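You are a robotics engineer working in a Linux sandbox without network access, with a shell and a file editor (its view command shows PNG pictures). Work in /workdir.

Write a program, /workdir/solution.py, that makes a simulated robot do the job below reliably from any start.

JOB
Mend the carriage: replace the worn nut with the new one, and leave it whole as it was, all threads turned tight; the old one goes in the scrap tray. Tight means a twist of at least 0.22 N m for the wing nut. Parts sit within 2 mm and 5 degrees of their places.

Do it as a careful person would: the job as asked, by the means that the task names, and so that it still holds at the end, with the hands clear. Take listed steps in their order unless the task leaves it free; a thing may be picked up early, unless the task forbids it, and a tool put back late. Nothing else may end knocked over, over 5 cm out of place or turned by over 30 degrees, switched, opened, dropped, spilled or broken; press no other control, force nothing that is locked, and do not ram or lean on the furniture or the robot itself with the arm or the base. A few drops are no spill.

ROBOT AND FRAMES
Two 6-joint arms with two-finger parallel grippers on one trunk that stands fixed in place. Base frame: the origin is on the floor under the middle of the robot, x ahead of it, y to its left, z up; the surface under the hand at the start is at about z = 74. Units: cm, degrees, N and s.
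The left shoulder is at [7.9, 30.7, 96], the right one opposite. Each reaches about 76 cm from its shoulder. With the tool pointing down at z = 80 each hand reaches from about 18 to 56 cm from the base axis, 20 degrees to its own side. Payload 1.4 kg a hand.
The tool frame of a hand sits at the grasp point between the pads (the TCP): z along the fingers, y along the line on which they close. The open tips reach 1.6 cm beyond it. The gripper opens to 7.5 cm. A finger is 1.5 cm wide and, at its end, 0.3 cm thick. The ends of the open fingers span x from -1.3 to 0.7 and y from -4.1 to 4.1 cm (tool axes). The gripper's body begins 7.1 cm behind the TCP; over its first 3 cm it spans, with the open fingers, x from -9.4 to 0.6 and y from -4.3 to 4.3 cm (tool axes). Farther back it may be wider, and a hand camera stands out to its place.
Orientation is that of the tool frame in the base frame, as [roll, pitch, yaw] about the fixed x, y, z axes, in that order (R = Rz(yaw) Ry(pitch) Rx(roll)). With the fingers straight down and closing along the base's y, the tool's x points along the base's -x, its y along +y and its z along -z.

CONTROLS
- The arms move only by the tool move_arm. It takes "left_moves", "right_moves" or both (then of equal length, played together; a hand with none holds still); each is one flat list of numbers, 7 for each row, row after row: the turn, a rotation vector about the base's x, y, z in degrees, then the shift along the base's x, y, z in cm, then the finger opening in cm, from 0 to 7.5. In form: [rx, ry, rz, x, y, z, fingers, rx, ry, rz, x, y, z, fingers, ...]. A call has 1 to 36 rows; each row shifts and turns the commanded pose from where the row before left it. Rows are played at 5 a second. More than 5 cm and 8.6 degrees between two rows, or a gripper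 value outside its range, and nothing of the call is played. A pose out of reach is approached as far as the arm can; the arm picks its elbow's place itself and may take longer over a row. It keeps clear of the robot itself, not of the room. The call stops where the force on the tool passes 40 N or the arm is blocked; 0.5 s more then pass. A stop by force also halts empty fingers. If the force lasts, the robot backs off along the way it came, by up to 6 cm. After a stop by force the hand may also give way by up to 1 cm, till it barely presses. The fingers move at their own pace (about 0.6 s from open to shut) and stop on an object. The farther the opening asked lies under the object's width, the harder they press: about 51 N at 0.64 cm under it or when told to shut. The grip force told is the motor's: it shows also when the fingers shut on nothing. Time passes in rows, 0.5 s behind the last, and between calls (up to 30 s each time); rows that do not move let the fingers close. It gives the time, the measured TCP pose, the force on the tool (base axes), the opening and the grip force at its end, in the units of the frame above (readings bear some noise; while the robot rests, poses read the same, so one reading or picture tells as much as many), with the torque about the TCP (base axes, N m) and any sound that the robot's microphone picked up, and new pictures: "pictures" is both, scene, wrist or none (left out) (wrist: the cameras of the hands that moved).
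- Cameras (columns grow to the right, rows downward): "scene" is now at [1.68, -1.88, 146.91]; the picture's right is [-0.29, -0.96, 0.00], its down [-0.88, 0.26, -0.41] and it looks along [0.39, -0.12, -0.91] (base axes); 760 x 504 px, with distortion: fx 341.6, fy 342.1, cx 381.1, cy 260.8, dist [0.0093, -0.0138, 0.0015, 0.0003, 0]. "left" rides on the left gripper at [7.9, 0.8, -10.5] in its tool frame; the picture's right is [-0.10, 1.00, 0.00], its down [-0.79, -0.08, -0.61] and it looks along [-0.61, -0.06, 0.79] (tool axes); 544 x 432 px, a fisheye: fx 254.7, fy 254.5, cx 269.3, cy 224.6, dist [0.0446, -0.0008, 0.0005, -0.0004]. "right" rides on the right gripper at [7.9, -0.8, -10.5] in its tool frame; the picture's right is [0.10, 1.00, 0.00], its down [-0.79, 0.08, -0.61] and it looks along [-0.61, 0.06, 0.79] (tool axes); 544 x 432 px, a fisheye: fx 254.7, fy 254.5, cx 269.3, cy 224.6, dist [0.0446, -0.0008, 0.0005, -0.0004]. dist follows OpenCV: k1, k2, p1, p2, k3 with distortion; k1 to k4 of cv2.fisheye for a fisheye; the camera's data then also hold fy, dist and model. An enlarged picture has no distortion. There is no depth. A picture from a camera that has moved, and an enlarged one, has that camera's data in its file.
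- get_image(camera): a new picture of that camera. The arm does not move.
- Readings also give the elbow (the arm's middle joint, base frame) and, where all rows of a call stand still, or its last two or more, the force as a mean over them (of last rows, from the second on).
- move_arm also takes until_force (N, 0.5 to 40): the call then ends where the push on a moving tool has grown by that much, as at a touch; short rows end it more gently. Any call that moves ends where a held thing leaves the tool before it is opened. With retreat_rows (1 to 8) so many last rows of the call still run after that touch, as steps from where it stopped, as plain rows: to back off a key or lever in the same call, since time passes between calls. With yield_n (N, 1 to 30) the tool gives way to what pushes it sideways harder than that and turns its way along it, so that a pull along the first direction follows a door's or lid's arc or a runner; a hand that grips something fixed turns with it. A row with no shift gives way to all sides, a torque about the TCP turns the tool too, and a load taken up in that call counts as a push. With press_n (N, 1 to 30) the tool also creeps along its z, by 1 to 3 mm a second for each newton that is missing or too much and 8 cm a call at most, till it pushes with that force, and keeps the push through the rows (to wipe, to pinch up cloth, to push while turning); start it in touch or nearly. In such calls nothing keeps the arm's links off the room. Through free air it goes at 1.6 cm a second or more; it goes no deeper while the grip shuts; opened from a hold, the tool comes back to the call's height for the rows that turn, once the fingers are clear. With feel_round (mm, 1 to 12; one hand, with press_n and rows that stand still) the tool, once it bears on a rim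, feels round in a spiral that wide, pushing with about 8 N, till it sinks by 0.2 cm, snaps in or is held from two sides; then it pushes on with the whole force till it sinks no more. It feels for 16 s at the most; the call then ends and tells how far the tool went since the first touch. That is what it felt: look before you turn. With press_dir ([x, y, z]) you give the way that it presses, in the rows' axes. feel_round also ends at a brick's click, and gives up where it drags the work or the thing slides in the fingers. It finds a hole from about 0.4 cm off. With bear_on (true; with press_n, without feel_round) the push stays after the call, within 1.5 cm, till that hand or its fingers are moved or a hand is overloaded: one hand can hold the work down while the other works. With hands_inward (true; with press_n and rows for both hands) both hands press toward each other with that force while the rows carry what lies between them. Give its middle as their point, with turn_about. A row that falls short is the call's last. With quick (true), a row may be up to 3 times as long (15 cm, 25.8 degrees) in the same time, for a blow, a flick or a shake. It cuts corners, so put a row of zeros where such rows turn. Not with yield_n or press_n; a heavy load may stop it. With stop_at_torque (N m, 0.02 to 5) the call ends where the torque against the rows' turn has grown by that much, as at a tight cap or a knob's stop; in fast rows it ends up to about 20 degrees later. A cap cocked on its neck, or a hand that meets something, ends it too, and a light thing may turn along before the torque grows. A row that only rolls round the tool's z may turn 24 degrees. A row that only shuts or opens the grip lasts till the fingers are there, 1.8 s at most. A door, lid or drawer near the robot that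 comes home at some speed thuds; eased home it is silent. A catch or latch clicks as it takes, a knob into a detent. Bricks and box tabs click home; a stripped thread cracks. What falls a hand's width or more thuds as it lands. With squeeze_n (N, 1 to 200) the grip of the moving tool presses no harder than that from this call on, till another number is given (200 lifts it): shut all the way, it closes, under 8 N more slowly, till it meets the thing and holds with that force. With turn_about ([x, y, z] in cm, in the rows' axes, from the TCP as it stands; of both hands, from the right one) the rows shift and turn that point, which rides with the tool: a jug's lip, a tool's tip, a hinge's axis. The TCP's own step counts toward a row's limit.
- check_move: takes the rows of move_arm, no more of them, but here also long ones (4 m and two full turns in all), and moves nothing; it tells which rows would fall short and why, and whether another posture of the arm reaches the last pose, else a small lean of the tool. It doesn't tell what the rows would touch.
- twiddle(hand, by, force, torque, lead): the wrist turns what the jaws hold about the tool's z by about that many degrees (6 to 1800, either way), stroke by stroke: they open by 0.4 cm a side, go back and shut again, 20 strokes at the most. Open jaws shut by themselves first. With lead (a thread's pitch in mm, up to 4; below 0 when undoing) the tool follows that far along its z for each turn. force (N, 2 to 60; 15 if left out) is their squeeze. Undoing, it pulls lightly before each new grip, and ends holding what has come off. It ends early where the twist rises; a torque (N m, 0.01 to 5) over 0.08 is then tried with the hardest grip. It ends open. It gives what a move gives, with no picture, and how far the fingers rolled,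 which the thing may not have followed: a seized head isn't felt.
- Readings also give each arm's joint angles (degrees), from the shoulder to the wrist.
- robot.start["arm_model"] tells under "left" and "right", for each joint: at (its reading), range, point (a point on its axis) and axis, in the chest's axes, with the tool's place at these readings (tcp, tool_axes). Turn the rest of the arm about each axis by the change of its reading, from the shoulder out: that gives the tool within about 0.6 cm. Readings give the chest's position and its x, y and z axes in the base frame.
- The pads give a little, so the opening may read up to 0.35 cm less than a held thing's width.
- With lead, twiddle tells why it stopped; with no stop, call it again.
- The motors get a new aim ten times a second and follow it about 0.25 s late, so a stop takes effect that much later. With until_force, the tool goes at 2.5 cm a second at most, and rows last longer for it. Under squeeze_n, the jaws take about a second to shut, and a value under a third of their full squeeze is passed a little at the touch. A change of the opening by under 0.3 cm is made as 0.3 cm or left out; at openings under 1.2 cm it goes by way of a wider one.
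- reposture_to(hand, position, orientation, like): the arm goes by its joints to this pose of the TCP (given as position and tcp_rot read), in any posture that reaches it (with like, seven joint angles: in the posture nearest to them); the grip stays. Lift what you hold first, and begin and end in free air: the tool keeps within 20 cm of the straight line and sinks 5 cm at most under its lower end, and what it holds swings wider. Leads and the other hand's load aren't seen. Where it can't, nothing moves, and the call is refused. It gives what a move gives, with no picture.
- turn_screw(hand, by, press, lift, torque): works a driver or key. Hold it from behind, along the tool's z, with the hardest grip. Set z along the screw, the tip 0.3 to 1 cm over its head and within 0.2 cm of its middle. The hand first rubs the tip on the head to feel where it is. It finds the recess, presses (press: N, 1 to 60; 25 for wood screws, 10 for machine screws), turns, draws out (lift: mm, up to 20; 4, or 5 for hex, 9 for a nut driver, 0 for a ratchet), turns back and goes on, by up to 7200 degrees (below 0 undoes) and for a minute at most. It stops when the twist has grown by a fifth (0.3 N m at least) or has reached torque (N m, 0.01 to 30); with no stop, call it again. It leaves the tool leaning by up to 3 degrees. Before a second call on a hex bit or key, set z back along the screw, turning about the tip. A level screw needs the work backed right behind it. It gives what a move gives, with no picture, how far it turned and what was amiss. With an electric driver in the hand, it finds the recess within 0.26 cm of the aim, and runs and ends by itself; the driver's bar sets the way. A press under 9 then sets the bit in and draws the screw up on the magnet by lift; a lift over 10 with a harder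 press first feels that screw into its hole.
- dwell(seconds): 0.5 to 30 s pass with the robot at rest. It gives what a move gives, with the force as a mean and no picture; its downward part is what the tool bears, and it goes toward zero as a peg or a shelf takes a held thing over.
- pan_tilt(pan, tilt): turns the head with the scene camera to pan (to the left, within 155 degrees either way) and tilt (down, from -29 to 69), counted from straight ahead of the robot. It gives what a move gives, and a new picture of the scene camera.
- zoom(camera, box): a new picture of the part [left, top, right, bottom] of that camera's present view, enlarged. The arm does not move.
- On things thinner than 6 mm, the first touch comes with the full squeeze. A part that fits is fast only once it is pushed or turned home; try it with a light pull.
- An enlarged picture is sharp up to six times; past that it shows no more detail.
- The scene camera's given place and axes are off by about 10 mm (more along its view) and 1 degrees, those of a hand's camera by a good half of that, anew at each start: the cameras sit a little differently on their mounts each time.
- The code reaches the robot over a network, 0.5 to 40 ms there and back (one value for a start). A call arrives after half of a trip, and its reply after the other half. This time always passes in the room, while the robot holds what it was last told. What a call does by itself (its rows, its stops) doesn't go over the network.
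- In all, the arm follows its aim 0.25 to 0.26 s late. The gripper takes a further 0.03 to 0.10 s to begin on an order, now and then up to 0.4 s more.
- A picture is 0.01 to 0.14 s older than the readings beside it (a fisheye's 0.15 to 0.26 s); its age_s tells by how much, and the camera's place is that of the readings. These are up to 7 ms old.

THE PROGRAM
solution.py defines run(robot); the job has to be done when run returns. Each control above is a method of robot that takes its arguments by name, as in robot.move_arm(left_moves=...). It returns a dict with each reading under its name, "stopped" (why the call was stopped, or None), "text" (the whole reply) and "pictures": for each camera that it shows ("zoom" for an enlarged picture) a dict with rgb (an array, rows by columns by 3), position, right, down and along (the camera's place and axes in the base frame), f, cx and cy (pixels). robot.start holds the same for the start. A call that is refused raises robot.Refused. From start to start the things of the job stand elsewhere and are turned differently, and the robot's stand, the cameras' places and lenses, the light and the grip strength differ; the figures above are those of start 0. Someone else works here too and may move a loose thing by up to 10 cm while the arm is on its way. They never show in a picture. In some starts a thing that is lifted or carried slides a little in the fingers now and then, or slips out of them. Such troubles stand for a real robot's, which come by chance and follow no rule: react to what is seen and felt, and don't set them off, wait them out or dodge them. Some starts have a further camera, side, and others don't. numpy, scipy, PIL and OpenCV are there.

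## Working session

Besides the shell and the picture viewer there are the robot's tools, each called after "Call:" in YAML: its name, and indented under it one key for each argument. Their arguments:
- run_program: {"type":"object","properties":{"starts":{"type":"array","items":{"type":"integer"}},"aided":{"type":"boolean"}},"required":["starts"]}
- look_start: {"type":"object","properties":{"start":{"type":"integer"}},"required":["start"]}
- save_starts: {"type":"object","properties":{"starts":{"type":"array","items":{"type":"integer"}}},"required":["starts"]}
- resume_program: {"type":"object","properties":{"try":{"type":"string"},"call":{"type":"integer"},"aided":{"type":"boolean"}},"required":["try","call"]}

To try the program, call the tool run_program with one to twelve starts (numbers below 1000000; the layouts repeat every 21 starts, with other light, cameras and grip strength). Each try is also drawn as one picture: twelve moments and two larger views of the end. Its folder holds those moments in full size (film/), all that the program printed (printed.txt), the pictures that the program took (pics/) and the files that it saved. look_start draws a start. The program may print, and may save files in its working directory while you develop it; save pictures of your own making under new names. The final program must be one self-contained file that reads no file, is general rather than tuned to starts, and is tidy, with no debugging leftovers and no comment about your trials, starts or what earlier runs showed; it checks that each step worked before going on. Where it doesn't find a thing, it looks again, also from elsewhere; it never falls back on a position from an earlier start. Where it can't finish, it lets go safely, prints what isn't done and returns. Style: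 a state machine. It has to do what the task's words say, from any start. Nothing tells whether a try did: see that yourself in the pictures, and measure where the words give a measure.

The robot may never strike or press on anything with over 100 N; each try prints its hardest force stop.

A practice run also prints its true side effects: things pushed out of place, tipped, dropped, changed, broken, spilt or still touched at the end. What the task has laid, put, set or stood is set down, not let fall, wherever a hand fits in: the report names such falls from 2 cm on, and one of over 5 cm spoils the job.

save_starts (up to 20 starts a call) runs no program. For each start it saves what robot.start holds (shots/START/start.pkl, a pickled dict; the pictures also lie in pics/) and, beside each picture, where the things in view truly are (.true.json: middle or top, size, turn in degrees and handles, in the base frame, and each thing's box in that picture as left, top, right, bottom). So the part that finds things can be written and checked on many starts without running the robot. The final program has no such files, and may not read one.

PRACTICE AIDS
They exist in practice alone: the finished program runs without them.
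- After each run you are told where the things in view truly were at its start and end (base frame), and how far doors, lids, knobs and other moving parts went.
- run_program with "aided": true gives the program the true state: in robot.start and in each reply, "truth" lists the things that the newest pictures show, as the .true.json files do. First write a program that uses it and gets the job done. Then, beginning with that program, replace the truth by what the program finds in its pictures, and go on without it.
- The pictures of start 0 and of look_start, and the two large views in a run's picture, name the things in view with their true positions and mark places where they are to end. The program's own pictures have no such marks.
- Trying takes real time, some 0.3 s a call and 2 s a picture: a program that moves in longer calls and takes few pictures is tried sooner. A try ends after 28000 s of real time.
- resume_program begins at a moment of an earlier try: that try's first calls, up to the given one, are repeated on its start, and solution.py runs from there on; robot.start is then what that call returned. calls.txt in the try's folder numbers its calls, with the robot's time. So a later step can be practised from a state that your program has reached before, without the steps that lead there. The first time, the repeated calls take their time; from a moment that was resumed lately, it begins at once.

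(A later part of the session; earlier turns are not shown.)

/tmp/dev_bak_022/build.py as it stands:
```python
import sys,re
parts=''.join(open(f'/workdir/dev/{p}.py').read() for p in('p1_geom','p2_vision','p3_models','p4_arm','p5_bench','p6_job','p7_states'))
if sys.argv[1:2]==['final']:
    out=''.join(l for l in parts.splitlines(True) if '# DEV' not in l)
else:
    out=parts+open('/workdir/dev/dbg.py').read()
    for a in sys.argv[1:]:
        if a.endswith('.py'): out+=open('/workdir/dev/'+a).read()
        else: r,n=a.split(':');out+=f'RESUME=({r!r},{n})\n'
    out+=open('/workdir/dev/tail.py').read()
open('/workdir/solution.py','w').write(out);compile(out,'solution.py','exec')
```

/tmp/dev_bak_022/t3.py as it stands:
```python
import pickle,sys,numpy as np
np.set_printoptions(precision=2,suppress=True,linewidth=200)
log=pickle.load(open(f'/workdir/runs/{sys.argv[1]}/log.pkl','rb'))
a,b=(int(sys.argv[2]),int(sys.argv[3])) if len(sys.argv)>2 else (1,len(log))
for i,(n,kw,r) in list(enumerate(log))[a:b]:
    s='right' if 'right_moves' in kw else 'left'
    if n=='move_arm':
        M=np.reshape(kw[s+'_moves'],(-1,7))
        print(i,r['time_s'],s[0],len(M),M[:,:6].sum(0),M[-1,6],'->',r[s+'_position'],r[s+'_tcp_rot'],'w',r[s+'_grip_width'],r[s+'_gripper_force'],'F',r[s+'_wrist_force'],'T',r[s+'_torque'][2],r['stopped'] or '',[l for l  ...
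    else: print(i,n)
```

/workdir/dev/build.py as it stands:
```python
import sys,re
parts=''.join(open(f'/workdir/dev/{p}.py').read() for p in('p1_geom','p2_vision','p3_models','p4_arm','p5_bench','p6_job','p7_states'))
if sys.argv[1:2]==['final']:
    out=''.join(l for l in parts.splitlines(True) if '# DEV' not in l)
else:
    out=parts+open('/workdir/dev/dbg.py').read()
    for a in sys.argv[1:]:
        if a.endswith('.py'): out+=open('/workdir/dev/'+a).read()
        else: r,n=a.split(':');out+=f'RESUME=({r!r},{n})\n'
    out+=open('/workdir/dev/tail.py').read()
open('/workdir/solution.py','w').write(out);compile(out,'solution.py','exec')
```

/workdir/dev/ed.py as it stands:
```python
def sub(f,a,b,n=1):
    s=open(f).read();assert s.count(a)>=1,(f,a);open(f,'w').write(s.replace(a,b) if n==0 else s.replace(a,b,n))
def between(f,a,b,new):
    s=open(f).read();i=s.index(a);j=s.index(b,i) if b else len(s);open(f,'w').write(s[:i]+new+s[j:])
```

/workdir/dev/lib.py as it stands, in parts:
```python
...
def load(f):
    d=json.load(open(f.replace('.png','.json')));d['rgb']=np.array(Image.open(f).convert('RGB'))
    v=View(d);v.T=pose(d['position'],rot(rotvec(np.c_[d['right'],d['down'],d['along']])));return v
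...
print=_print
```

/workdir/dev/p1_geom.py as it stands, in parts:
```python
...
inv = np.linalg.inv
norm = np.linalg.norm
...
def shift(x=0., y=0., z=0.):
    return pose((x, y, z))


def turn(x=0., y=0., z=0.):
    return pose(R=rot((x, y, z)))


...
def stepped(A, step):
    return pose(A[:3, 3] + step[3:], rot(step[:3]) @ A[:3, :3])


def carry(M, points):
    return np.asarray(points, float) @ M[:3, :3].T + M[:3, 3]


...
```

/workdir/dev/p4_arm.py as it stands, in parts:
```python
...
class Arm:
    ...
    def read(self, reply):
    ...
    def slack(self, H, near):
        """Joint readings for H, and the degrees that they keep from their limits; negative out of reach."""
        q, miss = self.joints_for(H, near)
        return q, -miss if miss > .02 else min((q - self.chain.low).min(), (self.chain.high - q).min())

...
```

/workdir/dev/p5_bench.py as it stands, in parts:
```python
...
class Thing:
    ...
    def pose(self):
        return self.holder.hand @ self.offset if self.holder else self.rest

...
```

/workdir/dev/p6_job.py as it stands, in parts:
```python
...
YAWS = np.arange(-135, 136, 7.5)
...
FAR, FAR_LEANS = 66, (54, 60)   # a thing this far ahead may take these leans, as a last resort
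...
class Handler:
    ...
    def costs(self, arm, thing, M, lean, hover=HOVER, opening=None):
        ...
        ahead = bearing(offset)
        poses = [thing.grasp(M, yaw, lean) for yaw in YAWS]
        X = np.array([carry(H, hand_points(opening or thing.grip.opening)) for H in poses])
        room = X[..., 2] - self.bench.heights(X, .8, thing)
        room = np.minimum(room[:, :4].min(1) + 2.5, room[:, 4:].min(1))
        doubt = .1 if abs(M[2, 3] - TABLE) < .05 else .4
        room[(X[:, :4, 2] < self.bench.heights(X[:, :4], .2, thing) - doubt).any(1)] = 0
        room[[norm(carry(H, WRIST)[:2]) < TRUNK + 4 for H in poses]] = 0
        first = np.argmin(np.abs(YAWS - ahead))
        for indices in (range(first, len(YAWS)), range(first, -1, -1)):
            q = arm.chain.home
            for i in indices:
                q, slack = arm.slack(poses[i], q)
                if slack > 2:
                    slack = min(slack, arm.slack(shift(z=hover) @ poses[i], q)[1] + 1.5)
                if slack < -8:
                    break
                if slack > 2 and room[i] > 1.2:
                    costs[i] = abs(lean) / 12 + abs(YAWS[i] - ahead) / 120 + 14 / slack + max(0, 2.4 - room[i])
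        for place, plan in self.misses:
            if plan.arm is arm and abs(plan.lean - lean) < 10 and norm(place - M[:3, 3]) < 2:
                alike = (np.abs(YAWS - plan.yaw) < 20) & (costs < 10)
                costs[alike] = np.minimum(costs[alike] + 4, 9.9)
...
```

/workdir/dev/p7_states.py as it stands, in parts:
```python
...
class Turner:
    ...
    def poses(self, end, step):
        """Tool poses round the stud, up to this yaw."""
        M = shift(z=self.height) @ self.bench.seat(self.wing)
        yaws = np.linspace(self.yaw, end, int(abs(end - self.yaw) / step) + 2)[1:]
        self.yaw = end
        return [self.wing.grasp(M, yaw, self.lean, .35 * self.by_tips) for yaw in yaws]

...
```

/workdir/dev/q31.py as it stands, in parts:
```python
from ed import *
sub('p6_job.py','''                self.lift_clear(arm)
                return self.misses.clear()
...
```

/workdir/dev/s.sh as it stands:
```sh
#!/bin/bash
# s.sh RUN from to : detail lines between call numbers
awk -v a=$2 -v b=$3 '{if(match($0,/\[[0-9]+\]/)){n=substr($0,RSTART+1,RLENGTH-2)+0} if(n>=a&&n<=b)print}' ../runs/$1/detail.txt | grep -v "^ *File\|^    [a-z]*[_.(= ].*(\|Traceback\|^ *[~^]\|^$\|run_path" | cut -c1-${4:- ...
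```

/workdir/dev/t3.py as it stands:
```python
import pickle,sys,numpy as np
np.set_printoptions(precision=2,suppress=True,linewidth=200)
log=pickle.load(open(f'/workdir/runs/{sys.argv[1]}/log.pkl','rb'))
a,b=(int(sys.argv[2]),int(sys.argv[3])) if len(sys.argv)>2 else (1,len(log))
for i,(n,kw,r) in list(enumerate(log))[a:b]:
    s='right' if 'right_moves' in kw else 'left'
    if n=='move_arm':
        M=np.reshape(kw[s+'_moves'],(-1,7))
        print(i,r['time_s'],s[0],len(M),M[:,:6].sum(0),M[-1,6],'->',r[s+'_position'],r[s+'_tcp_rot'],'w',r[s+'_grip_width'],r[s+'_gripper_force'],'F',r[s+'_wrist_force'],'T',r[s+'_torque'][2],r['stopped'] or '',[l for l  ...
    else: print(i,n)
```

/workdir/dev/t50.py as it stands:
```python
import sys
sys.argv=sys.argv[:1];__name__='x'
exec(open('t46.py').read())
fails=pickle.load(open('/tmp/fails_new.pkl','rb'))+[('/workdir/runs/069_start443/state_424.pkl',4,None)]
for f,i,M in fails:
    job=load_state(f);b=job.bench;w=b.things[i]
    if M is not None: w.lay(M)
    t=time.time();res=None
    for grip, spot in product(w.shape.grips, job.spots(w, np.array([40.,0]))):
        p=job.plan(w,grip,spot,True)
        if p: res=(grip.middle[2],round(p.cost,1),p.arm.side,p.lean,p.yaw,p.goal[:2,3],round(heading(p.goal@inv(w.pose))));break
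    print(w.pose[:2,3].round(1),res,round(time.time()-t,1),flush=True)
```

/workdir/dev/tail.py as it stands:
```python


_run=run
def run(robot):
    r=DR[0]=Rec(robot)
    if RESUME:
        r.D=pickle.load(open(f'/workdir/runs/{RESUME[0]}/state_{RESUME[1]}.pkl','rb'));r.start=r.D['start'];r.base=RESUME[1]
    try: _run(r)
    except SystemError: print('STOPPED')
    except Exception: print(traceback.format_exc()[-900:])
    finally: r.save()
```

```bash
cd /workdir/dev; ./s.sh 073_start219 268 310 200 | grep -v "stops so far"; python3 t3.py 073_start219 268 296 | cut -c1-200; ./s.sh 073_start210 51 80 200;  python3 t3.py 073_start210 52 74 | cut -c1-200
```

```text
  [274] l new nut 15 0.21 [ 0.13 -0.17  3.81] h-0.0 t2.1  []
  [275] l new nut 77 1.00 [18.88 -1.56  0.26] h-21.5 t0.3  []
PLAN new nut (9.33, 'left', 42, -15, '[54.67 15.07 77.2 ] h1.4 t0.0')
  [279] l new nut 48 0.44 [19.28 -1.15  0.12] h-20.9 t0.5  []
  [280] l new nut 105 0.97 [20.2  -1.66  0.11] h-20.7 t0.1  []
   # 281 stopped in row 8 (left hand): the force on the tool passed its limit at 40 N (the readings are from after the stop); the commanded pose is now the measured one
  setback the left arm was stopped: stopped in row 8 (left hand): the force on the tool passed its limit at 40 N (the readings are from after the stop); the commanded pose is now the measured one 281
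PLAN new nut (13.95, 'left', 48, -15, '[54.67 15.07 77.2 ] h1.4 t0.0')
   # 284 stopped in row 5 (left hand): the force on the tool passed its limit at 40 N (the readings are from after the stop); the commanded pose is now the measured one
  setback the left arm was stopped: stopped in row 5 (left hand): the force on the tool passed its limit at 40 N (the readings are from after the stop); the commanded pose is now the measured one 284
PLAN new nut (13.95, 'left', 48, -15, '[54.67 15.07 77.2 ] h1.4 t0.0')
  [289] l new nut 17 0.15 [21.37 -2.64 -0.07] h3.6 t0.5  []
  [290] l new nut 107 0.98 [19.87 -1.59  0.3 ] h-22.7 t0.4  []
  [293] l new nut 62 0.54 [18.9  -1.38  0.1 ] h-117.3 t0.7  []
  [294] l new nut 77 0.67 [18.95 -1.2   0.09] h-22.3 t0.5  []
  setback the new nut is not where it was 294
  [299] l carriage 30 0.20 off [ 0.34 -0.01 -0.66  0.54  0.09  0.03]
  [300] l carriage 150 0.99 off [ 0.77  2.06 -0.01 -1.5   0.45 -1.2 ]
  [301] l carriage 113 0.76 off [ 1.23  2.27  0.52 -0.8   0.06 -0.28]
  [303] l new nut 75 0.99 [19.24 -1.67  0.52] h-22.0 t0.5  []
PLAN new nut (14.27, 'left', 42, -22, '[54.67 15.07 77.2 ] h1.4 t0.0')
  [307] l new nut 106 0.96 [19.65 -1.56 -0.22] h-21.1 t0.1  []
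  [310] l new nut 103 0.90 [19.99 -1.56 -0.05] h-25.1 t0.8  []
268 340.5 l 4 [-0.   -0.    0.   -0.    0.    0.52] 5.2 -> [72.48, 15.63, 84.63] [174.0, 61.6, 135.4] w 5.19 0.0 F [1.3, 0.4, -1.2] T 0.03  []
269 344.6 l 18 [ 17.76  53.73  41.39 -42.86  27.57  11.4 ] 5.2 -> [29.68, 43.02, 96.42] [178.6, 4.5, -179.8] w 5.19 0.1 F [1.4, 0.5, -0.6] T 0.02  []
270 347.6 l 12 [ -6.39 -22.21 -18.85  21.43 -27.43  -5.45] 7.5 -> [51.04, 15.78, 91.21] [-178.7, 27.6, 162.0] w 7.48 0.1 F [-5.6, 1.6, -1.3] T -0.02  []
271 dwell
272 zoom
273 get_image
274 zoom
275 zoom
276 352.6 l 9 [ -5.79 -18.58   3.52  20.24  -0.78  -8.56] 5.2 -> [71.79, 14.69, 83.52] [-178.3, 49.0, 165.6] w 5.19 0.1 F [-8.6, 1.5, 0.6] T -0.02  []
277 354.1 l 5 [ 0.48  1.96  0.13 -0.63  0.52 -1.  ] 5.2 -> [70.82, 15.36, 82.04] [-178.2, 45.5, 165.8] w 5.19 0.1 F [-3.9, 0.5, -0.3] T 0.02  []
278 dwell
279 zoom
280 zoom
281 357.9 l 8 [-0.44 -1.99  0.01  1.46 -0.19 -2.52] 5.2 -> [71.49, 15.17, 78.73] [-178.1, 45.7, 165.9] w 5.19 0.0 F [-5.2, 1.4, -0.8] T -0.02 stopped in row 8 (left hand): the force on the tool passed
282 358.6 l 1 [0. 0. 0. 0. 0. 0.] 5.2 -> [71.96, 15.09, 79.77] [-178.2, 47.0, 165.9] w 5.19 0.2 F [-2.1, 0.7, -0.5] T 0.02  []
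283 360.7 l 8 [ 0.89  2.24  0.13 -1.13  0.25  3.25] 5.2 -> [70.57, 15.46, 82.64] [-178.7, 44.3, 165.6] w 5.19 0.1 F [-23.1, 5.4, -3.1] T -0.02  []
284 362.9 l 6 [-0.03 -0.15  0.01 -0.06  0.02  1.59] 5.2 -> [69.9, 15.51, 82.3] [-178.5, 42.8, 165.6] w 5.19 0.1 F [8.9, -1.9, 0.0] T 0.03 stopped in row 5 (left hand): the force on the tool passed its
285 363.6 l 1 [0. 0. 0. 0. 0. 0.] 5.2 -> [69.42, 15.58, 80.7] [-178.4, 40.5, 165.7] w 5.19 0.0 F [9.4, -1.6, -1.7] T 0.0  []
286 365.9 l 8 [ 0.69  1.56  0.12 -1.02  0.23  3.24] 5.2 -> [68.94, 15.69, 85.9] [-178.8, 41.4, 165.5] w 5.19 0.2 F [-8.7, 2.4, -0.2] T 0.02  []
287 368.0 l 4 [ -3.56 -11.4   -0.17   3.32  -0.52  -1.13] 5.2 -> [71.71, 15.13, 82.95] [-178.2, 50.8, 165.8] w 5.19 0.1 F [-0.5, -0.1, -0.1] T 0.01  []
288 dwell
289 zoom
290 zoom
291 371.7 l 8 [-0.78 -2.14 -0.01  0.1   0.14 -3.09] 5.2 -> [72.04, 15.16, 80.79] [-177.6, 54.4, 166.2] w 5.19 0.1 F [10.0, -1.5, -1.8] T 0.03  []
292 dwell
293 zoom
294 zoom
295 374.0 l 1 [0. 0. 0. 0. 0. 0.] 5.2 -> [71.99, 15.26, 80.6] [-177.6, 54.3, 166.2] w 5.19 0.0 F [2.4, -0.3, -0.8] T 0.05  []
  [54] l new nut 107 0.99 [14.44  7.78 -0.23] h16.0 t0.3  []
  [57] l new nut 87 0.98 [14.64  7.64 -0.13] h15.5 t0.5  []
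  [70] l new nut 72 0.95 [14.07  7.72  0.14] h17.0 t1.5 held, slid [-0.64 -1.11  1.62  0.    0.   -0.01] []
  placing setback the new nut did not come up with the hand 70
  [74] l new nut 74 0.97 [14.    7.76  0.71] h18.0 t2.0 held, slid [ 0.01  0.04  1.04  0.01 -0.02 -0.  ] []
  [80] l new nut 73 0.95 [ 2.56 16.34  2.07] h17.2 t1.1 held, slid [-0.3   0.01 -1.15 -0.01  0.01  0.  ] []
  [80] INSERT new nut [-1.04 -0.41 -1.1   0.12 -0.02  2.07] lag [-1.39  0.58 -1.89] F [0.8, -0.1, -1.3] []
52 58.2 l 14 [-21.76 -56.1   -2.74  29.67 -21.54 -14.2 ] 5.2 -> [62.03, 0.67, 81.25] [178.1, 55.7, 156.2] w 5.05 0.1 F [0.6, -0.8, 1.7] T -0.02  []
53 dwell
54 zoom
55 61.6 l 9 [ 0.27  0.22  0.05  0.19 -0.08 -4.09] 5.2 -> [62.04, 0.64, 77.11] [178.1, 55.3, 156.2] w 5.05 0.0 F [-1.3, 1.4, 1.0] T -0.01  []
56 dwell
57 zoom
58 64.0 l 4 [ 0.07 -0.17  0.06  0.32 -0.1  -0.42] 5.2 -> [62.44, 0.47, 76.86] [177.5, 55.6, 155.9] w 5.05 0.1 F [-2.0, 0.9, 0.3] T 0.01  []
59 65.4 l 4 [-0.07  0.11 -0.08  0.    0.02 -0.15] 5.2 -> [62.49, 0.64, 76.59] [177.5, 55.4, 156.0] w 5.05 0.2 F [-4.1, 2.1, 1.5] T 0.02  []
60 66.8 l 4 [-0.12 -0.02 -0.15 -0.04 -0.11  0.12] 5.2 -> [62.47, 0.51, 76.64] [177.6, 55.7, 155.7] w 5.05 0.1 F [-4.7, 2.9, 1.3] T -0.03  []
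61 68.2 l 1 [0. 0. 0. 0. 0. 0.] 0.0 -> [62.42, 0.43, 76.65] [177.7, 55.8, 155.8] w 3.51 50.7 F [1.5, -0.7, 1.3] T 0.0  []
62 69.4 l 3 [-0.   -0.    0.    0.01 -0.    0.59] 0.0 -> [62.4, 0.4, 76.67] [177.5, 55.6, 155.7] w 3.51 50.6 F [-0.6, 0.1, -1.0] T 0.0  []
63 70.5 l 3 [-0.11 -0.08 -0.04  0.02  0.01  0.57] 0.0 -> [62.18, 0.59, 76.78] [177.5, 54.6, 155.6] w 3.51 50.8 F [0.5, -0.1, -2.1] T -0.01  []
64 71.6 l 3 [-0.36 -0.63  0.02  0.15 -0.1   0.48] 0.0 -> [62.06, 0.61, 76.77] [177.7, 54.6, 155.9] w 3.51 50.8 F [1.5, -0.8, -1.9] T 0.04  []
65 72.7 l 3 [-0.3  -0.66 -0.06  0.22 -0.11  0.49] 0.0 -> [61.98, 0.57, 76.83] [177.8, 54.4, 155.8] w 3.51 51.4 F [3.9, -1.6, -4.8] T -0.07  []
66 73.9 l 3 [-0.32 -0.71  0.05  0.27 -0.09  0.43] 0.0 -> [61.98, 0.65, 76.81] [177.6, 54.3, 155.8] w 3.51 50.8 F [0.6, -0.8, -2.3] T -0.03  []
67 75.0 l 3 [-0.41  0.   -0.04  0.27 -0.14  0.46] 0.0 -> [61.96, 0.63, 76.82] [177.9, 53.7, 155.9] w 3.51 50.9 F [-4.6, 2.9, -0.9] T 0.02  []
68 76.1 l 3 [-0.47  0.    0.05  0.28 -0.13  0.46] 0.0 -> [62.0, 0.64, 76.95] [178.7, 53.1, 156.7] w 3.51 50.9 F [-2.6, 0.4, -3.2] T 0.03  []
69 dwell
70 zoom
71 78.3 l 3 [-0.   -0.    0.    0.01 -0.    0.59] 0.0 -> [61.87, 0.7, 76.98] [178.7, 52.7, 156.6] w 3.51 51.1 F [0.2, -0.7, -3.2] T 0.03  []
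72 79.5 l 3 [-0.1  -0.22  0.    0.08 -0.05  0.54] 0.0 -> [61.94, 0.66, 77.49] [178.7, 52.6, 156.6] w 3.51 50.6 F [0.3, -0.1, -2.6] T 0.03  []
73 dwell
```

```bash
cd /workdir/dev; cat > q32.py <<'E'
from ed import *
sub('p6_job.py','''        first = np.argmin(np.abs(YAWS - ahead))
''','''        above = shift(1.5 * (M[0, 3] > FAR), 0, hover)  # from afar, a thing's distance is known less well
        first = np.argmin(np.abs(YAWS - ahead))
''')
sub('p6_job.py',"arm.slack(shift(z=hover) @ poses[i], q)","arm.slack(above @ poses[i], q)")
E
python3 q32.py; timeout 550 python3 t50.py
```

```text
[70.6  4. ] None 11.0
[68.8  8.4] (2.9, np.float64(13.4), 'left', 60, np.float64(-22.5), array([36.5,  7.5]), 0) 6.5
[71.   0.1] (2.9, np.float64(13.9), 'right', 60, np.float64(22.5), array([36.5,  7.5]), 23) 6.0
[70.8  0.9] (2.9, np.float64(14.1), 'right', 60, np.float64(22.5), array([36.5,  7.5]), 22) 5.9
[68.3  9. ] (1.8, np.float64(14.8), 'left', 54, np.float64(-22.5), array([36.5,  7.5]), -7) 0.6
[68.9  0.9] (1.8, np.float64(12.4), 'right', 54, np.float64(22.5), array([36.5,  7.5]), 23) 0.6
[70.3 -2.4] (1.8, np.float64(12.5), 'right', 54, np.float64(22.5), array([36.5,  7.5]), 23) 0.6
[68.   6.1] (2.9, np.float64(13.4), 'left', 60, np.float64(-22.5), array([36.5,  7.5]), 0) 6.5
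[69.4  2.4] (2.9, np.float64(13.5), 'right', 60, np.float64(30.0), array([36.5,  7.5]), 15) 6.4
[68.9  6.6] (2.9, np.float64(13.9), 'left', 60, np.float64(-22.5), array([36.5,  7.5]), 0) 6.0
[68.   6.4] (2.9, np.float64(13.4), 'left', 60, np.float64(-22.5), array([36.5,  7.5]), 0) 6.2
[69.3  2.6] (2.9, np.float64(13.5), 'right', 60, np.float64(30.0), array([36.5,  7.5]), 15) 6.0
[74.1 14.4] (1.8, np.float64(12.2), 'left', 54, np.float64(-37.5), array([29.,  0.]), -15) 0.4
[72.7 12.1] (1.8, np.float64(12.1), 'left', 54, np.float64(-45.0), array([29.,  0.]), -7) 0.5
```

```bash
cd /workdir/dev; python3 build.py x15.py
```

```text
(no output)
```

Call:
run_program:
  starts: [231,240,250,242,232,234,252,261]

```text
start 231: the program ran to its end; ended at 606 s after 586 calls; force stops 1, the hardest at 40 N; side effects: carriage nut on the floor; picture: runs/074_start231/film.png
truly, at the start (base frame, cm): new nut middle [62.6, -0.1, 76.0], turned -75.0 degrees; keeper plate middle [48.5, -8.0, 78.4], turned -90.0 degrees; wing nut middle [48.5, -1.6, 79.9], turned -90.0 degrees; wing nut middle [48.5, -14.4, 79.9], turned -90.0 degrees; worn nut middle [48.5, -8.0, 79.2], turned -90.0 degrees; scrap tray top [51.0, -44.0, 74.4], turned -93.0 degrees; scrap tray middle [51.0, -44.0, 75.4], turned -93.0 degrees
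truly, at the end (base frame, cm): keeper plate middle [48.5, -8.0, 78.4], turned -90.0 degrees; wing nut middle [48.5, -1.6, 79.9], turned -90.0 degrees; wing nut middle [48.5, -14.4, 79.9], turned -90.0 degrees; worn nut middle [48.5, -8.0, 79.2], turned -90.0 degrees; scrap tray top [51.0, -44.0, 74.4], turned -93.0 degrees; scrap tray middle [51.0, -44.0, 75.4], turned -93.0 degrees
PLACED [69.44 -2.8  74.  ] h-29.7 t0.0 60 (0, 0, 2.9) 94
OK fetched [50.13 10.45 74.81] h-7.3 t0.6 157
  placing: the right arm was stopped: stopped in row 6 (right hand): the force on the tool passed its limit at 40 N (the readings are from after the stop); the commanded pose is now the measured one
PLACED [ 27.32 -40.11  92.67] h-49.4 t54.1 54 (0, 0, 2.9) 210
  setback the new nut was not found 283
  setback the new nut was not found 358
  setback the new nut was not found 435
  setback the new nut was not found 511
  setback the new nut was not found 586
FAIL
STOPPED

start 240: the program ran to its end; ended at 506 s after 448 calls; force stops 0; side effects: none; picture: runs/074_start240/film.png
truly, at the start (base frame, cm): new nut middle [40.8, 19.6, 76.0], turned 40.0 degrees; keeper plate middle [53.5, 17.0, 78.4], turned -90.0 degrees; wing nut middle [53.5, 23.4, 79.9], turned -90.0 degrees; wing nut middle [53.5, 10.6, 79.9], turned -90.0 degrees; worn nut middle [53.5, 17.0, 79.2], turned -90.0 degrees; scrap tray top [56.0, -19.0, 74.4], turned -93.0 degrees; scrap tray middle [56.0, -19.0, 75.4], turned -93.0 degrees
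truly, at the end (base frame, cm): new nut middle [48.7, -0.9, 76.0], turned 66.0 degrees; keeper plate middle [53.5, 17.0, 78.4], turned -90.0 degrees; wing nut middle [53.5, 23.4, 79.9], turned -77.0 degrees; wing nut middle [53.5, 10.6, 79.9], turned -90.0 degrees; worn nut middle [53.5, 17.0, 79.2], turned -90.0 degrees; scrap tray top [56.0, -19.0, 74.4], turned -93.0 degrees; scrap tray middle [56.0, -19.0, 75.4], turned -93.0 degrees
PLACED [67.47 -1.24 74.  ] h-43.5 t0.0 54 (0, 0, 1.8) 94
OK fetched [50.11 -3.12 74.58] h-68.4 t0.2 157
PLACED [72.07  9.6  74.  ] h-53.8 t0.0 54 (0, 0, 2.9) 221
  setback the new nut is not where it was 231
OK fetched [50.41 -3.14 74.8 ] h-54.7 t0.4 297
PLACED [66.68 -3.56 74.  ] h-34.6 t0.0 54 (0, 0, 1.8) 361
OK fetched [50.42 -2.49 74.94] h-23.3 t0.3 425
STOPPED

start 250: the program ran to its end; ended at 49 s after 51 calls; force stops 0; side effects: none; picture: runs/074_start250/film.png
truly, at the start (base frame, cm): new nut middle [61.3, 17.4, 76.0], turned 74.0 degrees; keeper plate middle [48.5, -3.0, 78.4], turned -90.0 degrees; wing nut middle [48.5, 3.4, 79.9], turned -90.0 degrees; wing nut middle [48.5, -9.4, 79.9], turned -90.0 degrees; worn nut middle [48.5, -3.0, 79.2], turned -90.0 degrees; scrap tray top [51.0, -39.0, 74.4], turned -93.0 degrees; scrap tray middle [51.0, -39.0, 75.4], turned -93.0 degrees
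truly, at the end (base frame, cm): new nut middle [61.3, 17.4, 76.0], turned 74.0 degrees; keeper plate middle [48.5, -3.0, 78.4], turned -90.0 degrees; wing nut middle [48.5, 3.4, 79.9], turned -90.0 degrees; wing nut middle [48.5, -9.4, 79.9], turned -90.0 degrees; worn nut middle [48.5, -3.0, 79.2], turned -90.0 degrees; scrap tray top [51.0, -39.0, 74.4], turned -93.0 degrees; scrap tray middle [51.0, -39.0, 75.4], turned -93.0 degrees
no far place
STOPPED

start 242: the program ran to its end; ended at 188 s after 171 calls; force stops 0; side effects: none; picture: runs/074_start242/film.png
truly, at the start (base frame, cm): new nut middle [34.2, 20.6, 76.0], turned 153.0 degrees; keeper plate middle [53.5, 17.0, 78.4], turned -90.0 degrees; wing nut middle [53.5, 23.4, 79.9], turned -90.0 degrees; wing nut middle [53.5, 10.6, 79.9], turned -90.0 degrees; worn nut middle [53.5, 17.0, 79.2], turned -90.0 degrees; scrap tray top [56.0, -19.0, 74.4], turned -93.0 degrees; scrap tray middle [56.0, -19.0, 75.4], turned -93.0 degrees
truly, at the end (base frame, cm): new nut middle [42.6, 32.6, 76.0], turned 166.0 degrees; keeper plate middle [53.5, 17.0, 78.4], turned -90.0 degrees; wing nut middle [53.5, 23.4, 79.9], turned -90.0 degrees; wing nut middle [53.5, 10.6, 79.9], turned -90.0 degrees; worn nut middle [53.5, 17.0, 79.2], turned -90.0 degrees; scrap tray top [56.0, -19.0, 74.4], turned -93.0 degrees; scrap tray middle [56.0, -19.0, 75.4], turned -93.0 degrees
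PLACED [71.89 37.81 74.  ] h-124.9 t0.0 60 (0, 0, 2.9) 87
OK fetched [40.46 33.02 74.82] h-125.4 t0.2 151
no far place
STOPPED

start 232: the program ran to its end; ended at 353 s after 303 calls; force stops 0; side effects: none; picture: runs/074_start232/film.png
truly, at the start (base frame, cm): new nut middle [50.1, 30.9, 76.0], turned -16.0 degrees; keeper plate middle [48.5, -8.0, 78.4], turned -90.0 degrees; wing nut middle [48.5, -1.6, 79.9], turned -90.0 degrees; wing nut middle [48.5, -14.4, 79.9], turned -90.0 degrees; worn nut middle [48.5, -8.0, 79.2], turned -90.0 degrees; scrap tray top [51.0, -44.0, 74.4], turned -93.0 degrees; scrap tray middle [51.0, -44.0, 75.4], turned -93.0 degrees
truly, at the end (base frame, cm): new nut middle [51.6, 22.8, 76.0], turned -40.0 degrees; keeper plate middle [48.5, -8.0, 78.4], turned -90.0 degrees; wing nut middle [48.5, -1.6, 79.9], turned -90.0 degrees; wing nut middle [48.5, -14.4, 79.9], turned -90.0 degrees; worn nut middle [48.5, -8.0, 79.2], turned -90.0 degrees; scrap tray top [51.0, -44.0, 74.4], turned -93.0 degrees; scrap tray middle [51.0, -44.0, 75.4], turned -93.0 degrees; leaflet middle [72.0, -8.3, 87.3], turned -110.0 degrees
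PLACED [71.63 34.9  74.  ] h-94.7 t0.0 60 (0, 0, 2.9) 90
OK fetched [49.61 25.36 74.96] h-98.5 t1.2 154
PLACED [71.55 38.45 74.  ] h-121.0 t0.0 60 (0, 0, 2.9) 217
OK fetched [49.78 25.51 74.75] h-128.2 t1.1 283
no far place
STOPPED

start 234: the program ran to its end; ended at 461 s after 411 calls; force stops 0; side effects: none; picture: runs/074_start234/film.png
truly, at the start (base frame, cm): new nut middle [52.7, 20.8, 76.0], turned -151.0 degrees; keeper plate middle [48.5, -3.0, 78.4], turned -90.0 degrees; wing nut middle [48.5, 3.4, 79.9], turned -90.0 degrees; wing nut middle [48.5, -9.4, 79.9], turned -90.0 degrees; worn nut middle [48.5, -3.0, 79.2], turned -90.0 degrees; scrap tray top [51.0, -39.0, 74.4], turned -93.0 degrees
truly, at the end (base frame, cm): new nut middle [50.2, 33.7, 76.0], turned -36.0 degrees; keeper plate middle [48.5, -3.0, 78.4], turned -90.0 degrees; wing nut middle [48.5, 3.4, 79.9], turned -90.0 degrees; wing nut middle [48.5, -9.4, 79.9], turned -90.0 degrees; worn nut middle [48.5, -3.0, 79.2], turned -90.0 degrees; scrap tray top [51.0, -39.0, 74.4], turned -93.0 degrees; scrap tray middle [51.0, -39.0, 75.4], turned -93.0 degrees; leaflet middle [73.8, 8.9, 87.3], turned -107.0 degrees
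PLACED [70.85 38.93 74.  ] h-56.4 t0.0 54 (0, 0, 1.8) 92
OK fetched [49.98 32.97 74.69] h-56.3 t0.8 150
PLACED [73.61 39.86 74.  ] h11.0 t0.0 60 (0, 0, 2.9) 211
OK fetched [49.78 32.96 74.67] h10.1 t1.3 273
PLACED [71.48 38.06 74.  ] h51.9 t0.0 54 (0, 0, 2.9) 333
OK fetched [49.76 32.88 74.56] h61.4 t1.2 391
STOPPED

start 252: the program ran to its end; ended at 421 s after 378 calls; force stops 0; side effects: none; picture: runs/074_start252/film.png
truly, at the start (base frame, cm): new nut middle [62.6, -0.2, 76.0], turned -75.0 degrees; keeper plate middle [48.5, -8.0, 78.4], turned -90.0 degrees; wing nut middle [48.5, -1.6, 79.9], turned -90.0 degrees; wing nut middle [48.5, -14.4, 79.9], turned -90.0 degrees; worn nut middle [48.5, -8.0, 79.2], turned -90.0 degrees; scrap tray top [51.0, -44.0, 74.4], turned -93.0 degrees; scrap tray middle [51.0, -44.0, 75.4], turned -93.0 degrees
truly, at the end (base frame, cm): new nut middle [51.3, 8.9, 76.0], turned -51.0 degrees; keeper plate middle [48.5, -8.0, 78.4], turned -90.0 degrees; wing nut middle [48.5, -1.6, 79.9], turned -90.0 degrees; worn nut middle [48.5, -8.0, 79.2], turned -90.0 degrees; scrap tray top [51.0, -44.0, 74.4], turned -93.0 degrees; leaflet middle [85.5, -20.9, 87.3], turned -106.0 degrees
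  placing setback the left arm was stopped: stopped in row 11 (left hand): the held thing left the tool; the commanded pose is now the measured one 76
recover: the new nut slipped out of the fingers
OK fetched [63.27 14.95 74.73] h32.2 t1.2 99
PLACED [68.69 -2.35 74.  ] h10.2 t0.0 60 (0, 0, 2.9) 159
OK fetched [50.16 10.52 74.76] h32.7 t0.4 227
PLACED [69.73 -2.31 74.  ] h14.1 t0.0 60 (0, 0, 2.9) 291
OK fetched [50.34 10.6  75.09] h38.1 t0.4 356
STOPPED

start 261: the program ran to its end; ended at 450 s after 383 calls; force stops 0; side effects: none; picture: runs/074_start261/film.png
truly, at the start (base frame, cm): new nut middle [40.8, 19.5, 76.0], turned 40.0 degrees; keeper plate middle [53.5, 17.0, 78.4], turned -90.0 degrees; wing nut middle [53.5, 23.4, 79.9], turned -90.0 degrees; wing nut middle [53.5, 10.6, 79.9], turned -90.0 degrees; worn nut middle [53.5, 17.0, 79.2], turned -90.0 degrees; scrap tray top [56.0, -19.0, 74.4], turned -93.0 degrees; scrap tray middle [56.0, -19.0, 75.4], turned -93.0 degrees
truly, at the end (base frame, cm): new nut middle [48.7, 0.6, 76.0], turned 115.0 degrees; keeper plate middle [53.5, 17.0, 78.4], turned -90.0 degrees; wing nut middle [53.5, 23.4, 79.9], turned -51.0 degrees; wing nut middle [53.5, 10.6, 79.9], turned -90.0 degrees; worn nut middle [53.5, 17.0, 79.2], turned -90.0 degrees; scrap tray top [56.0, -19.0, 74.4], turned -93.0 degrees; scrap tray middle [56.0, -19.0, 75.4], turned -93.0 degrees
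  placing setback the new nut is not where it was 55
OK fetched [42.73 24.5  74.79] h-36.0 t0.6 81
PLACED [69.09 -1.79 74.  ] h40.5 t0.0 54 (0, 0, 1.8) 140
OK fetched [50.15 -1.26 74.62] h16.5 t0.4 207
PLACED [74.74 12.35 74.  ] h21.5 t0.0 54 (0, 0, 2.9) 271
  setback the new nut is not where it was 289
OK fetched [50.26 -1.76 74.64] h33.1 t0.4 361
STOPPED
```

```bash
cd /workdir/dev; cat > t51.py <<'E'
import os,sys
exec(open('lib.py').read())
d=glob.glob('/workdir/runs/'+sys.argv[1])[0];L=pickle.load(open(d+'/log.pkl','rb'))
W=np.array([53.5,23.4,80.5])
def H(r,s):
    roll,pitch,yaw=r[s+'_tcp_rot'];return pose(r[s+'_position'])@turn(z=yaw)@turn(y=pitch)@turn(x=roll)
for n in range(1,len(L)):
    name,kw,r=L[n]
    if name!='move_arm': continue
    for s in('left','right'):
        if s+'_moves' not in kw: continue
        prev=next(x[2] for x in L[n-1::-1] if s+'_position' in x[2])
        A=H(prev,s);best=(99,)
        for row in np.array(kw[s+'_moves']).reshape(-1,7):
            for _ in range(3):
                A=stepped(A,row[:6]/3);p=carry(inv(A),W)
                dist=min(norm(p-(8.7,0,-12)),norm(p-(4,0,-10.8))+1,norm(p-(0,0,-18))-1,norm(p-(0,0,1))+0)
                if dist<best[0]: best=(round(dist,1),p.round(1).tolist())
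        if best[0]<6: print(n,s,best,r[s+'_position'],r[s+'_tcp_rot'],r[s+'_wrist_force'])
E
python3 t51.py 074_start240; echo; python3 t51.py 074_start261; python3 t3.py 074_start231 195 212 | cut -c1-200
```

```text
202 left (np.float64(4.9), [13.0, 2.1, -10.9]) [64.72, 11.09, 86.28] [-178.3, 59.8, 143.4] [-3.0, 0.7, -2.6]
203 left (np.float64(2.6), [10.0, 2.1, -12.7]) [64.63, 11.48, 83.86] [-179.9, 59.2, 141.3] [-2.6, -0.2, 2.5]
204 left (np.float64(3.2), [11.2, 1.3, -13.4]) [69.51, 11.79, 80.48] [177.9, 58.6, 139.1] [-1.4, -0.6, -1.3]
207 left (np.float64(5.2), [10.3, -1.1, -16.9]) [69.47, 11.72, 80.45] [179.1, 58.4, 140.1] [-4.0, 1.0, -1.6]
210 left (np.float64(5.2), [10.3, -1.0, -16.9]) [69.55, 11.65, 80.43] [178.8, 58.6, 139.7] [-1.9, 0.6, -1.9]
211 left (np.float64(5.4), [10.1, -1.0, -17.1]) [69.7, 11.64, 80.42] [178.2, 59.1, 139.6] [1.1, -0.9, -1.0]
212 left (np.float64(5.5), [10.0, -1.0, -17.2]) [69.73, 11.68, 80.38] [178.3, 59.2, 139.6] [-2.2, 0.1, -1.2]
213 left (np.float64(5.5), [9.9, -1.0, -17.3]) [69.84, 11.62, 80.47] [177.8, 59.7, 139.2] [2.0, -1.1, -2.3]
216 left (np.float64(5.5), [10.7, -1.1, -17.1]) [69.83, 11.62, 80.59] [177.8, 59.7, 139.2] [5.0, -0.6, -4.2]
217 left (np.float64(5.6), [10.2, -1.1, -17.3]) [69.96, 11.59, 80.78] [177.5, 60.0, 138.8] [1.9, -1.2, -1.1]
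218 left (np.float64(5.6), [10.9, -1.2, -17.0]) [70.45, 11.39, 85.4] [176.4, 61.7, 137.8] [-1.2, -0.1, -0.1]
221 left (np.float64(5.5), [14.2, -0.5, -11.9]) [29.55, 43.16, 96.68] [178.4, 4.5, -179.7] [3.8, 0.7, 1.7]
241 left (np.float64(5.7), [13.7, -0.7, -14.5]) [69.81, 11.78, 82.93] [178.6, 52.9, 140.9] [0.6, 0.2, 1.1]
244 left (np.float64(5.4), [12.4, -0.9, -15.9]) [70.03, 11.7, 79.59] [178.7, 52.9, 141.0] [2.7, -0.2, 0.0]
247 left (np.float64(5.5), [11.4, -0.9, -16.7]) [70.12, 11.41, 79.09] [179.0, 52.7, 141.0] [-2.7, 0.4, 0.3]
248 left (np.float64(5.8), [11.3, -0.8, -17.1]) [70.15, 11.49, 78.93] [179.3, 52.5, 141.7] [-9.7, 2.5, 0.9]
249 left (np.float64(5.8), [11.2, -0.8, -17.2]) [70.24, 11.65, 78.97] [179.2, 52.9, 141.5] [0.6, -0.4, 1.4]
250 left (np.float64(5.7), [11.5, -1.0, -16.9]) [70.2, 11.67, 79.08] [179.3, 52.8, 141.6] [6.8, -2.3, -3.0]
251 left (np.float64(5.7), [11.2, -1.0, -17.1]) [70.02, 11.72, 79.1] [179.6, 52.5, 141.8] [-1.5, -0.1, -2.1]
252 left (np.float64(5.6), [11.4, -0.9, -16.8]) [69.67, 11.77, 79.12] [-179.4, 51.0, 142.6] [-3.1, 1.3, -1.7]
253 left (np.float64(5.2), [11.5, -0.8, -16.3]) [69.67, 11.82, 79.16] [-179.6, 50.9, 142.6] [-2.9, 0.8, -1.8]
254 left (np.float64(5.2), [11.5, -0.8, -16.3]) [70.07, 11.85, 79.11] [-180.0, 51.8, 142.5] [-6.0, 1.4, -0.7]
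255 left (np.float64(5.5), [11.4, -0.9, -16.7]) [69.9, 11.8, 79.27] [-179.4, 51.0, 142.8] [1.4, 0.2, -3.6]
256 left (np.float64(5.4), [11.7, -0.9, -16.4]) [70.1, 11.71, 79.55] [-179.4, 51.0, 142.9] [-10.8, 2.7, -1.4]
259 left (np.float64(3.8), [12.3, -1.0, -12.9]) [66.5, 14.43, 82.97] [-178.5, 50.1, 143.8] [3.2, -0.9, -4.5]
262 left (np.float64(3.7), [12.0, -0.7, -10.5]) [66.51, 14.49, 83.28] [-178.5, 50.1, 143.8] [6.5, -1.4, -4.8]
263 left (np.float64(4.0), [12.2, -0.3, -10.2]) [47.76, -0.66, 81.78] [179.8, 54.1, 140.0] [2.5, -1.2, -3.1]

252 left (np.float64(5.5), [12.5, 3.5, -10.0]) [65.69, 13.71, 86.5] [-174.4, 60.3, 161.1] [0.6, -0.1, -3.5]
253 left (np.float64(3.4), [9.0, 3.4, -12.0]) [65.72, 14.0, 83.97] [-177.8, 60.4, 158.0] [-2.4, -0.9, 3.1]
254 left (np.float64(3.6), [10.5, 2.7, -13.5]) [69.96, 14.37, 81.43] [-178.2, 58.1, 157.6] [-7.3, 1.1, 6.5]
257 left (np.float64(4.3), [10.6, 1.6, -15.5]) [71.69, 13.95, 80.33] [178.5, 61.8, 153.0] [-2.9, -0.7, 0.4]
260 left (np.float64(5.9), [9.2, 0.7, -17.9]) [71.89, 14.0, 80.37] [178.2, 63.1, 152.5] [0.9, -0.2, -0.8]
271 left (np.float64(5.6), [14.3, 0.0, -11.1]) [29.62, 43.46, 96.62] [178.4, 4.3, -180.0] [-2.0, -0.3, -2.3]
195 221.7 r 3 [ 0.69 -0.76 -0.08  0.24  0.24  0.44] 0.0 -> [49.46, 7.78, 79.45] [176.0, 54.7, -141.4] w 3.5 51.0 F [2.9, 2.4, -4.8] T 0.0  []
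196 222.8 r 3 [ 0.56 -0.34 -0.01  0.22  0.24  0.42] 0.0 -> [49.38, 7.85, 79.46] [175.9, 54.2, -141.4] w 3.5 51.0 F [-1.7, -0.8, -1.8] T -0.03  []
197 223.9 r 3 [ 0.01  0.   -0.08  0.27  0.2   0.41] 0.0 -> [49.73, 8.07, 79.92] [175.7, 54.4, -141.7] w 3.5 50.9 F [-2.3, -2.3, -2.4] T -0.01  []
198 dwell
199 zoom
200 get_image
201 227.2 r 6 [ 0.   -0.   -0.   -0.02 -0.03  1.96] 0.0 -> [49.6, 8.13, 81.43] [175.7, 54.1, -141.6] w 3.5 51.1 F [4.5, 2.7, -5.4] T 0.01  []
202 229.9 r 11 [  2.05   0.03 -21.98  11.56 -10.1    3.36] 0.0 -> [61.11, -1.48, 85.11] [174.0, 55.2, -164.9] w 3.5 50.8 F [-6.8, -3.2, -2.1] T -0.01  []
203 232.3 r 9 [-0.91 -0.54 -0.21  0.09 -0.45 -3.82] 0.0 -> [61.15, -2.0, 82.92] [174.7, 55.4, -164.9] w 3.5 50.8 F [-1.1, 0.3, 4.6] T -0.07  []
204 235.0 r 11 [-0.73 -0.27  0.39  5.06  0.11 -2.18] 0.0 -> [62.25, -1.56, 80.08] [174.9, 45.2, -163.0] w 3.5 50.9 F [-14.6, -4.2, 15.7] T -0.46  []
205 dwell
206 zoom
207 238.0 r 9 [  3.82 -10.63  -4.26   4.1   -0.15  -0.5 ] 0.0 -> [60.89, -2.03, 79.6] [174.8, 40.8, -163.7] w 3.43 48.4 F [-0.7, 0.3, 0.1] T 0.0 stopped in row 6 (right hand): the force on the tool pa
208 239.7 r 6 [-0.   -0.   -0.   -0.02 -0.02  2.04] 0.0 -> [61.3, -2.03, 79.65] [175.3, 41.8, -163.4] w 3.43 47.8 F [-0.3, 0.1, -2.9] T 0.01  []
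209 246.3 r 30 [-11.82  39.22 -22.15 -30.3  -40.29  16.19] 0.0 -> [32.31, -41.86, 97.63] [-177.9, 4.2, 177.2] w 3.43 48.5 F [-1.1, -1.1, -2.8] T 0.01  []
210 248.0 r 6 [-0.1   2.84 -0.52 -1.29 -0.47 -1.81] 0.0 -> [31.11, -42.36, 95.91] [-177.5, 1.6, 177.0] w 3.43 48.2 F [-2.1, 0.8, -3.2] T 0.05  []
211 249.5 r 5 [ -0.51  -2.12 -20.7    0.55   0.78  -6.14] 7.5 -> [31.53, -41.65, 90.37] [-177.0, 4.3, 156.3] w 7.42 0.1 F [1.8, -1.1, 0.6] T 0.03  ['heard: thud, thud, thud']
```

```bash
cd /workdir/dev; python3 build.py final; mkdir -p bak/075; cp p*.py bak/075/; cp ../solution.py bak/075/; diff bak/067/solution.py ../solution.py; awk 'length>120' ../solution.py; python3 -m pyflakes ../solution.py 2>/dev/null; grep -n "DEV\|open(\|pickle\|truth" ../solution.py
```

```text
427a428
> WRIST = (0, 0, -18)
577a579
> NUT_GRIPS = [Grip(5.2, 3.6, (0, 0, 1.8)), Grip(5.2, 3.6, (0, 0, 2.9))]
579c581
<                  [Grip(5.2, 3.6, (0, 0, 1.8))], Grip(6.4, 3.6, (0, 0, 2.8)), side_edges=tumbled_nut_edges)
---
>                  NUT_GRIPS, Grip(6.4, 3.6, (0, 0, 2.8)), side_edges=tumbled_nut_edges)
1202a1205
> FAR, FAR_LEANS = 66, (54, 60)   # a thing this far ahead may take these leans, as a last resort
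1279a1283,1284
>         room[[norm(carry(H, WRIST)[:2]) < TRUNK + 4 for H in poses]] = 0
>         above = shift(1.5 * (M[0, 3] > FAR), 0, hover)  # from afar, a thing's distance is known less well
1286c1291
<                     slack = min(slack, arm.slack(shift(z=hover) @ poses[i], q)[1] + 1.5)
---
>                     slack = min(slack, arm.slack(above @ poses[i], q)[1] + 1.5)
1309,1310c1314,1315
<         for lean, arm in product(LEANS, self.arms):
<             if plans and min(plan.cost for plan in plans) < lean / 6 + .5:
---
>         for lean, arm in product(LEANS + FAR_LEANS, self.arms):
>             if plans and (lean in FAR_LEANS or min(plan.cost for plan in plans) < lean / 6 + .5):
1413a1419,1420
>                 if start[0, 3] > FAR:   # the arm could not lift it high out there
>                     arm.glide(arm.hand @ shift(z=-6))
1603,1604c1610,1611
<         """Pick a thing up so that it can be put at goal, by way of the table's middle if need be."""
<         for _ in range(2):
---
>         """Pick a thing up so that it can be put at goal; if need be, first bring it nearer or to the table's middle."""
>         for _ in range(3):
1609c1616
<             self.park(thing, np.array([40., 0]))
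---
>             self.park(thing, thing.pose[:3, 3] if thing.pose[0, 3] > FAR else np.array([40., 0]))
```

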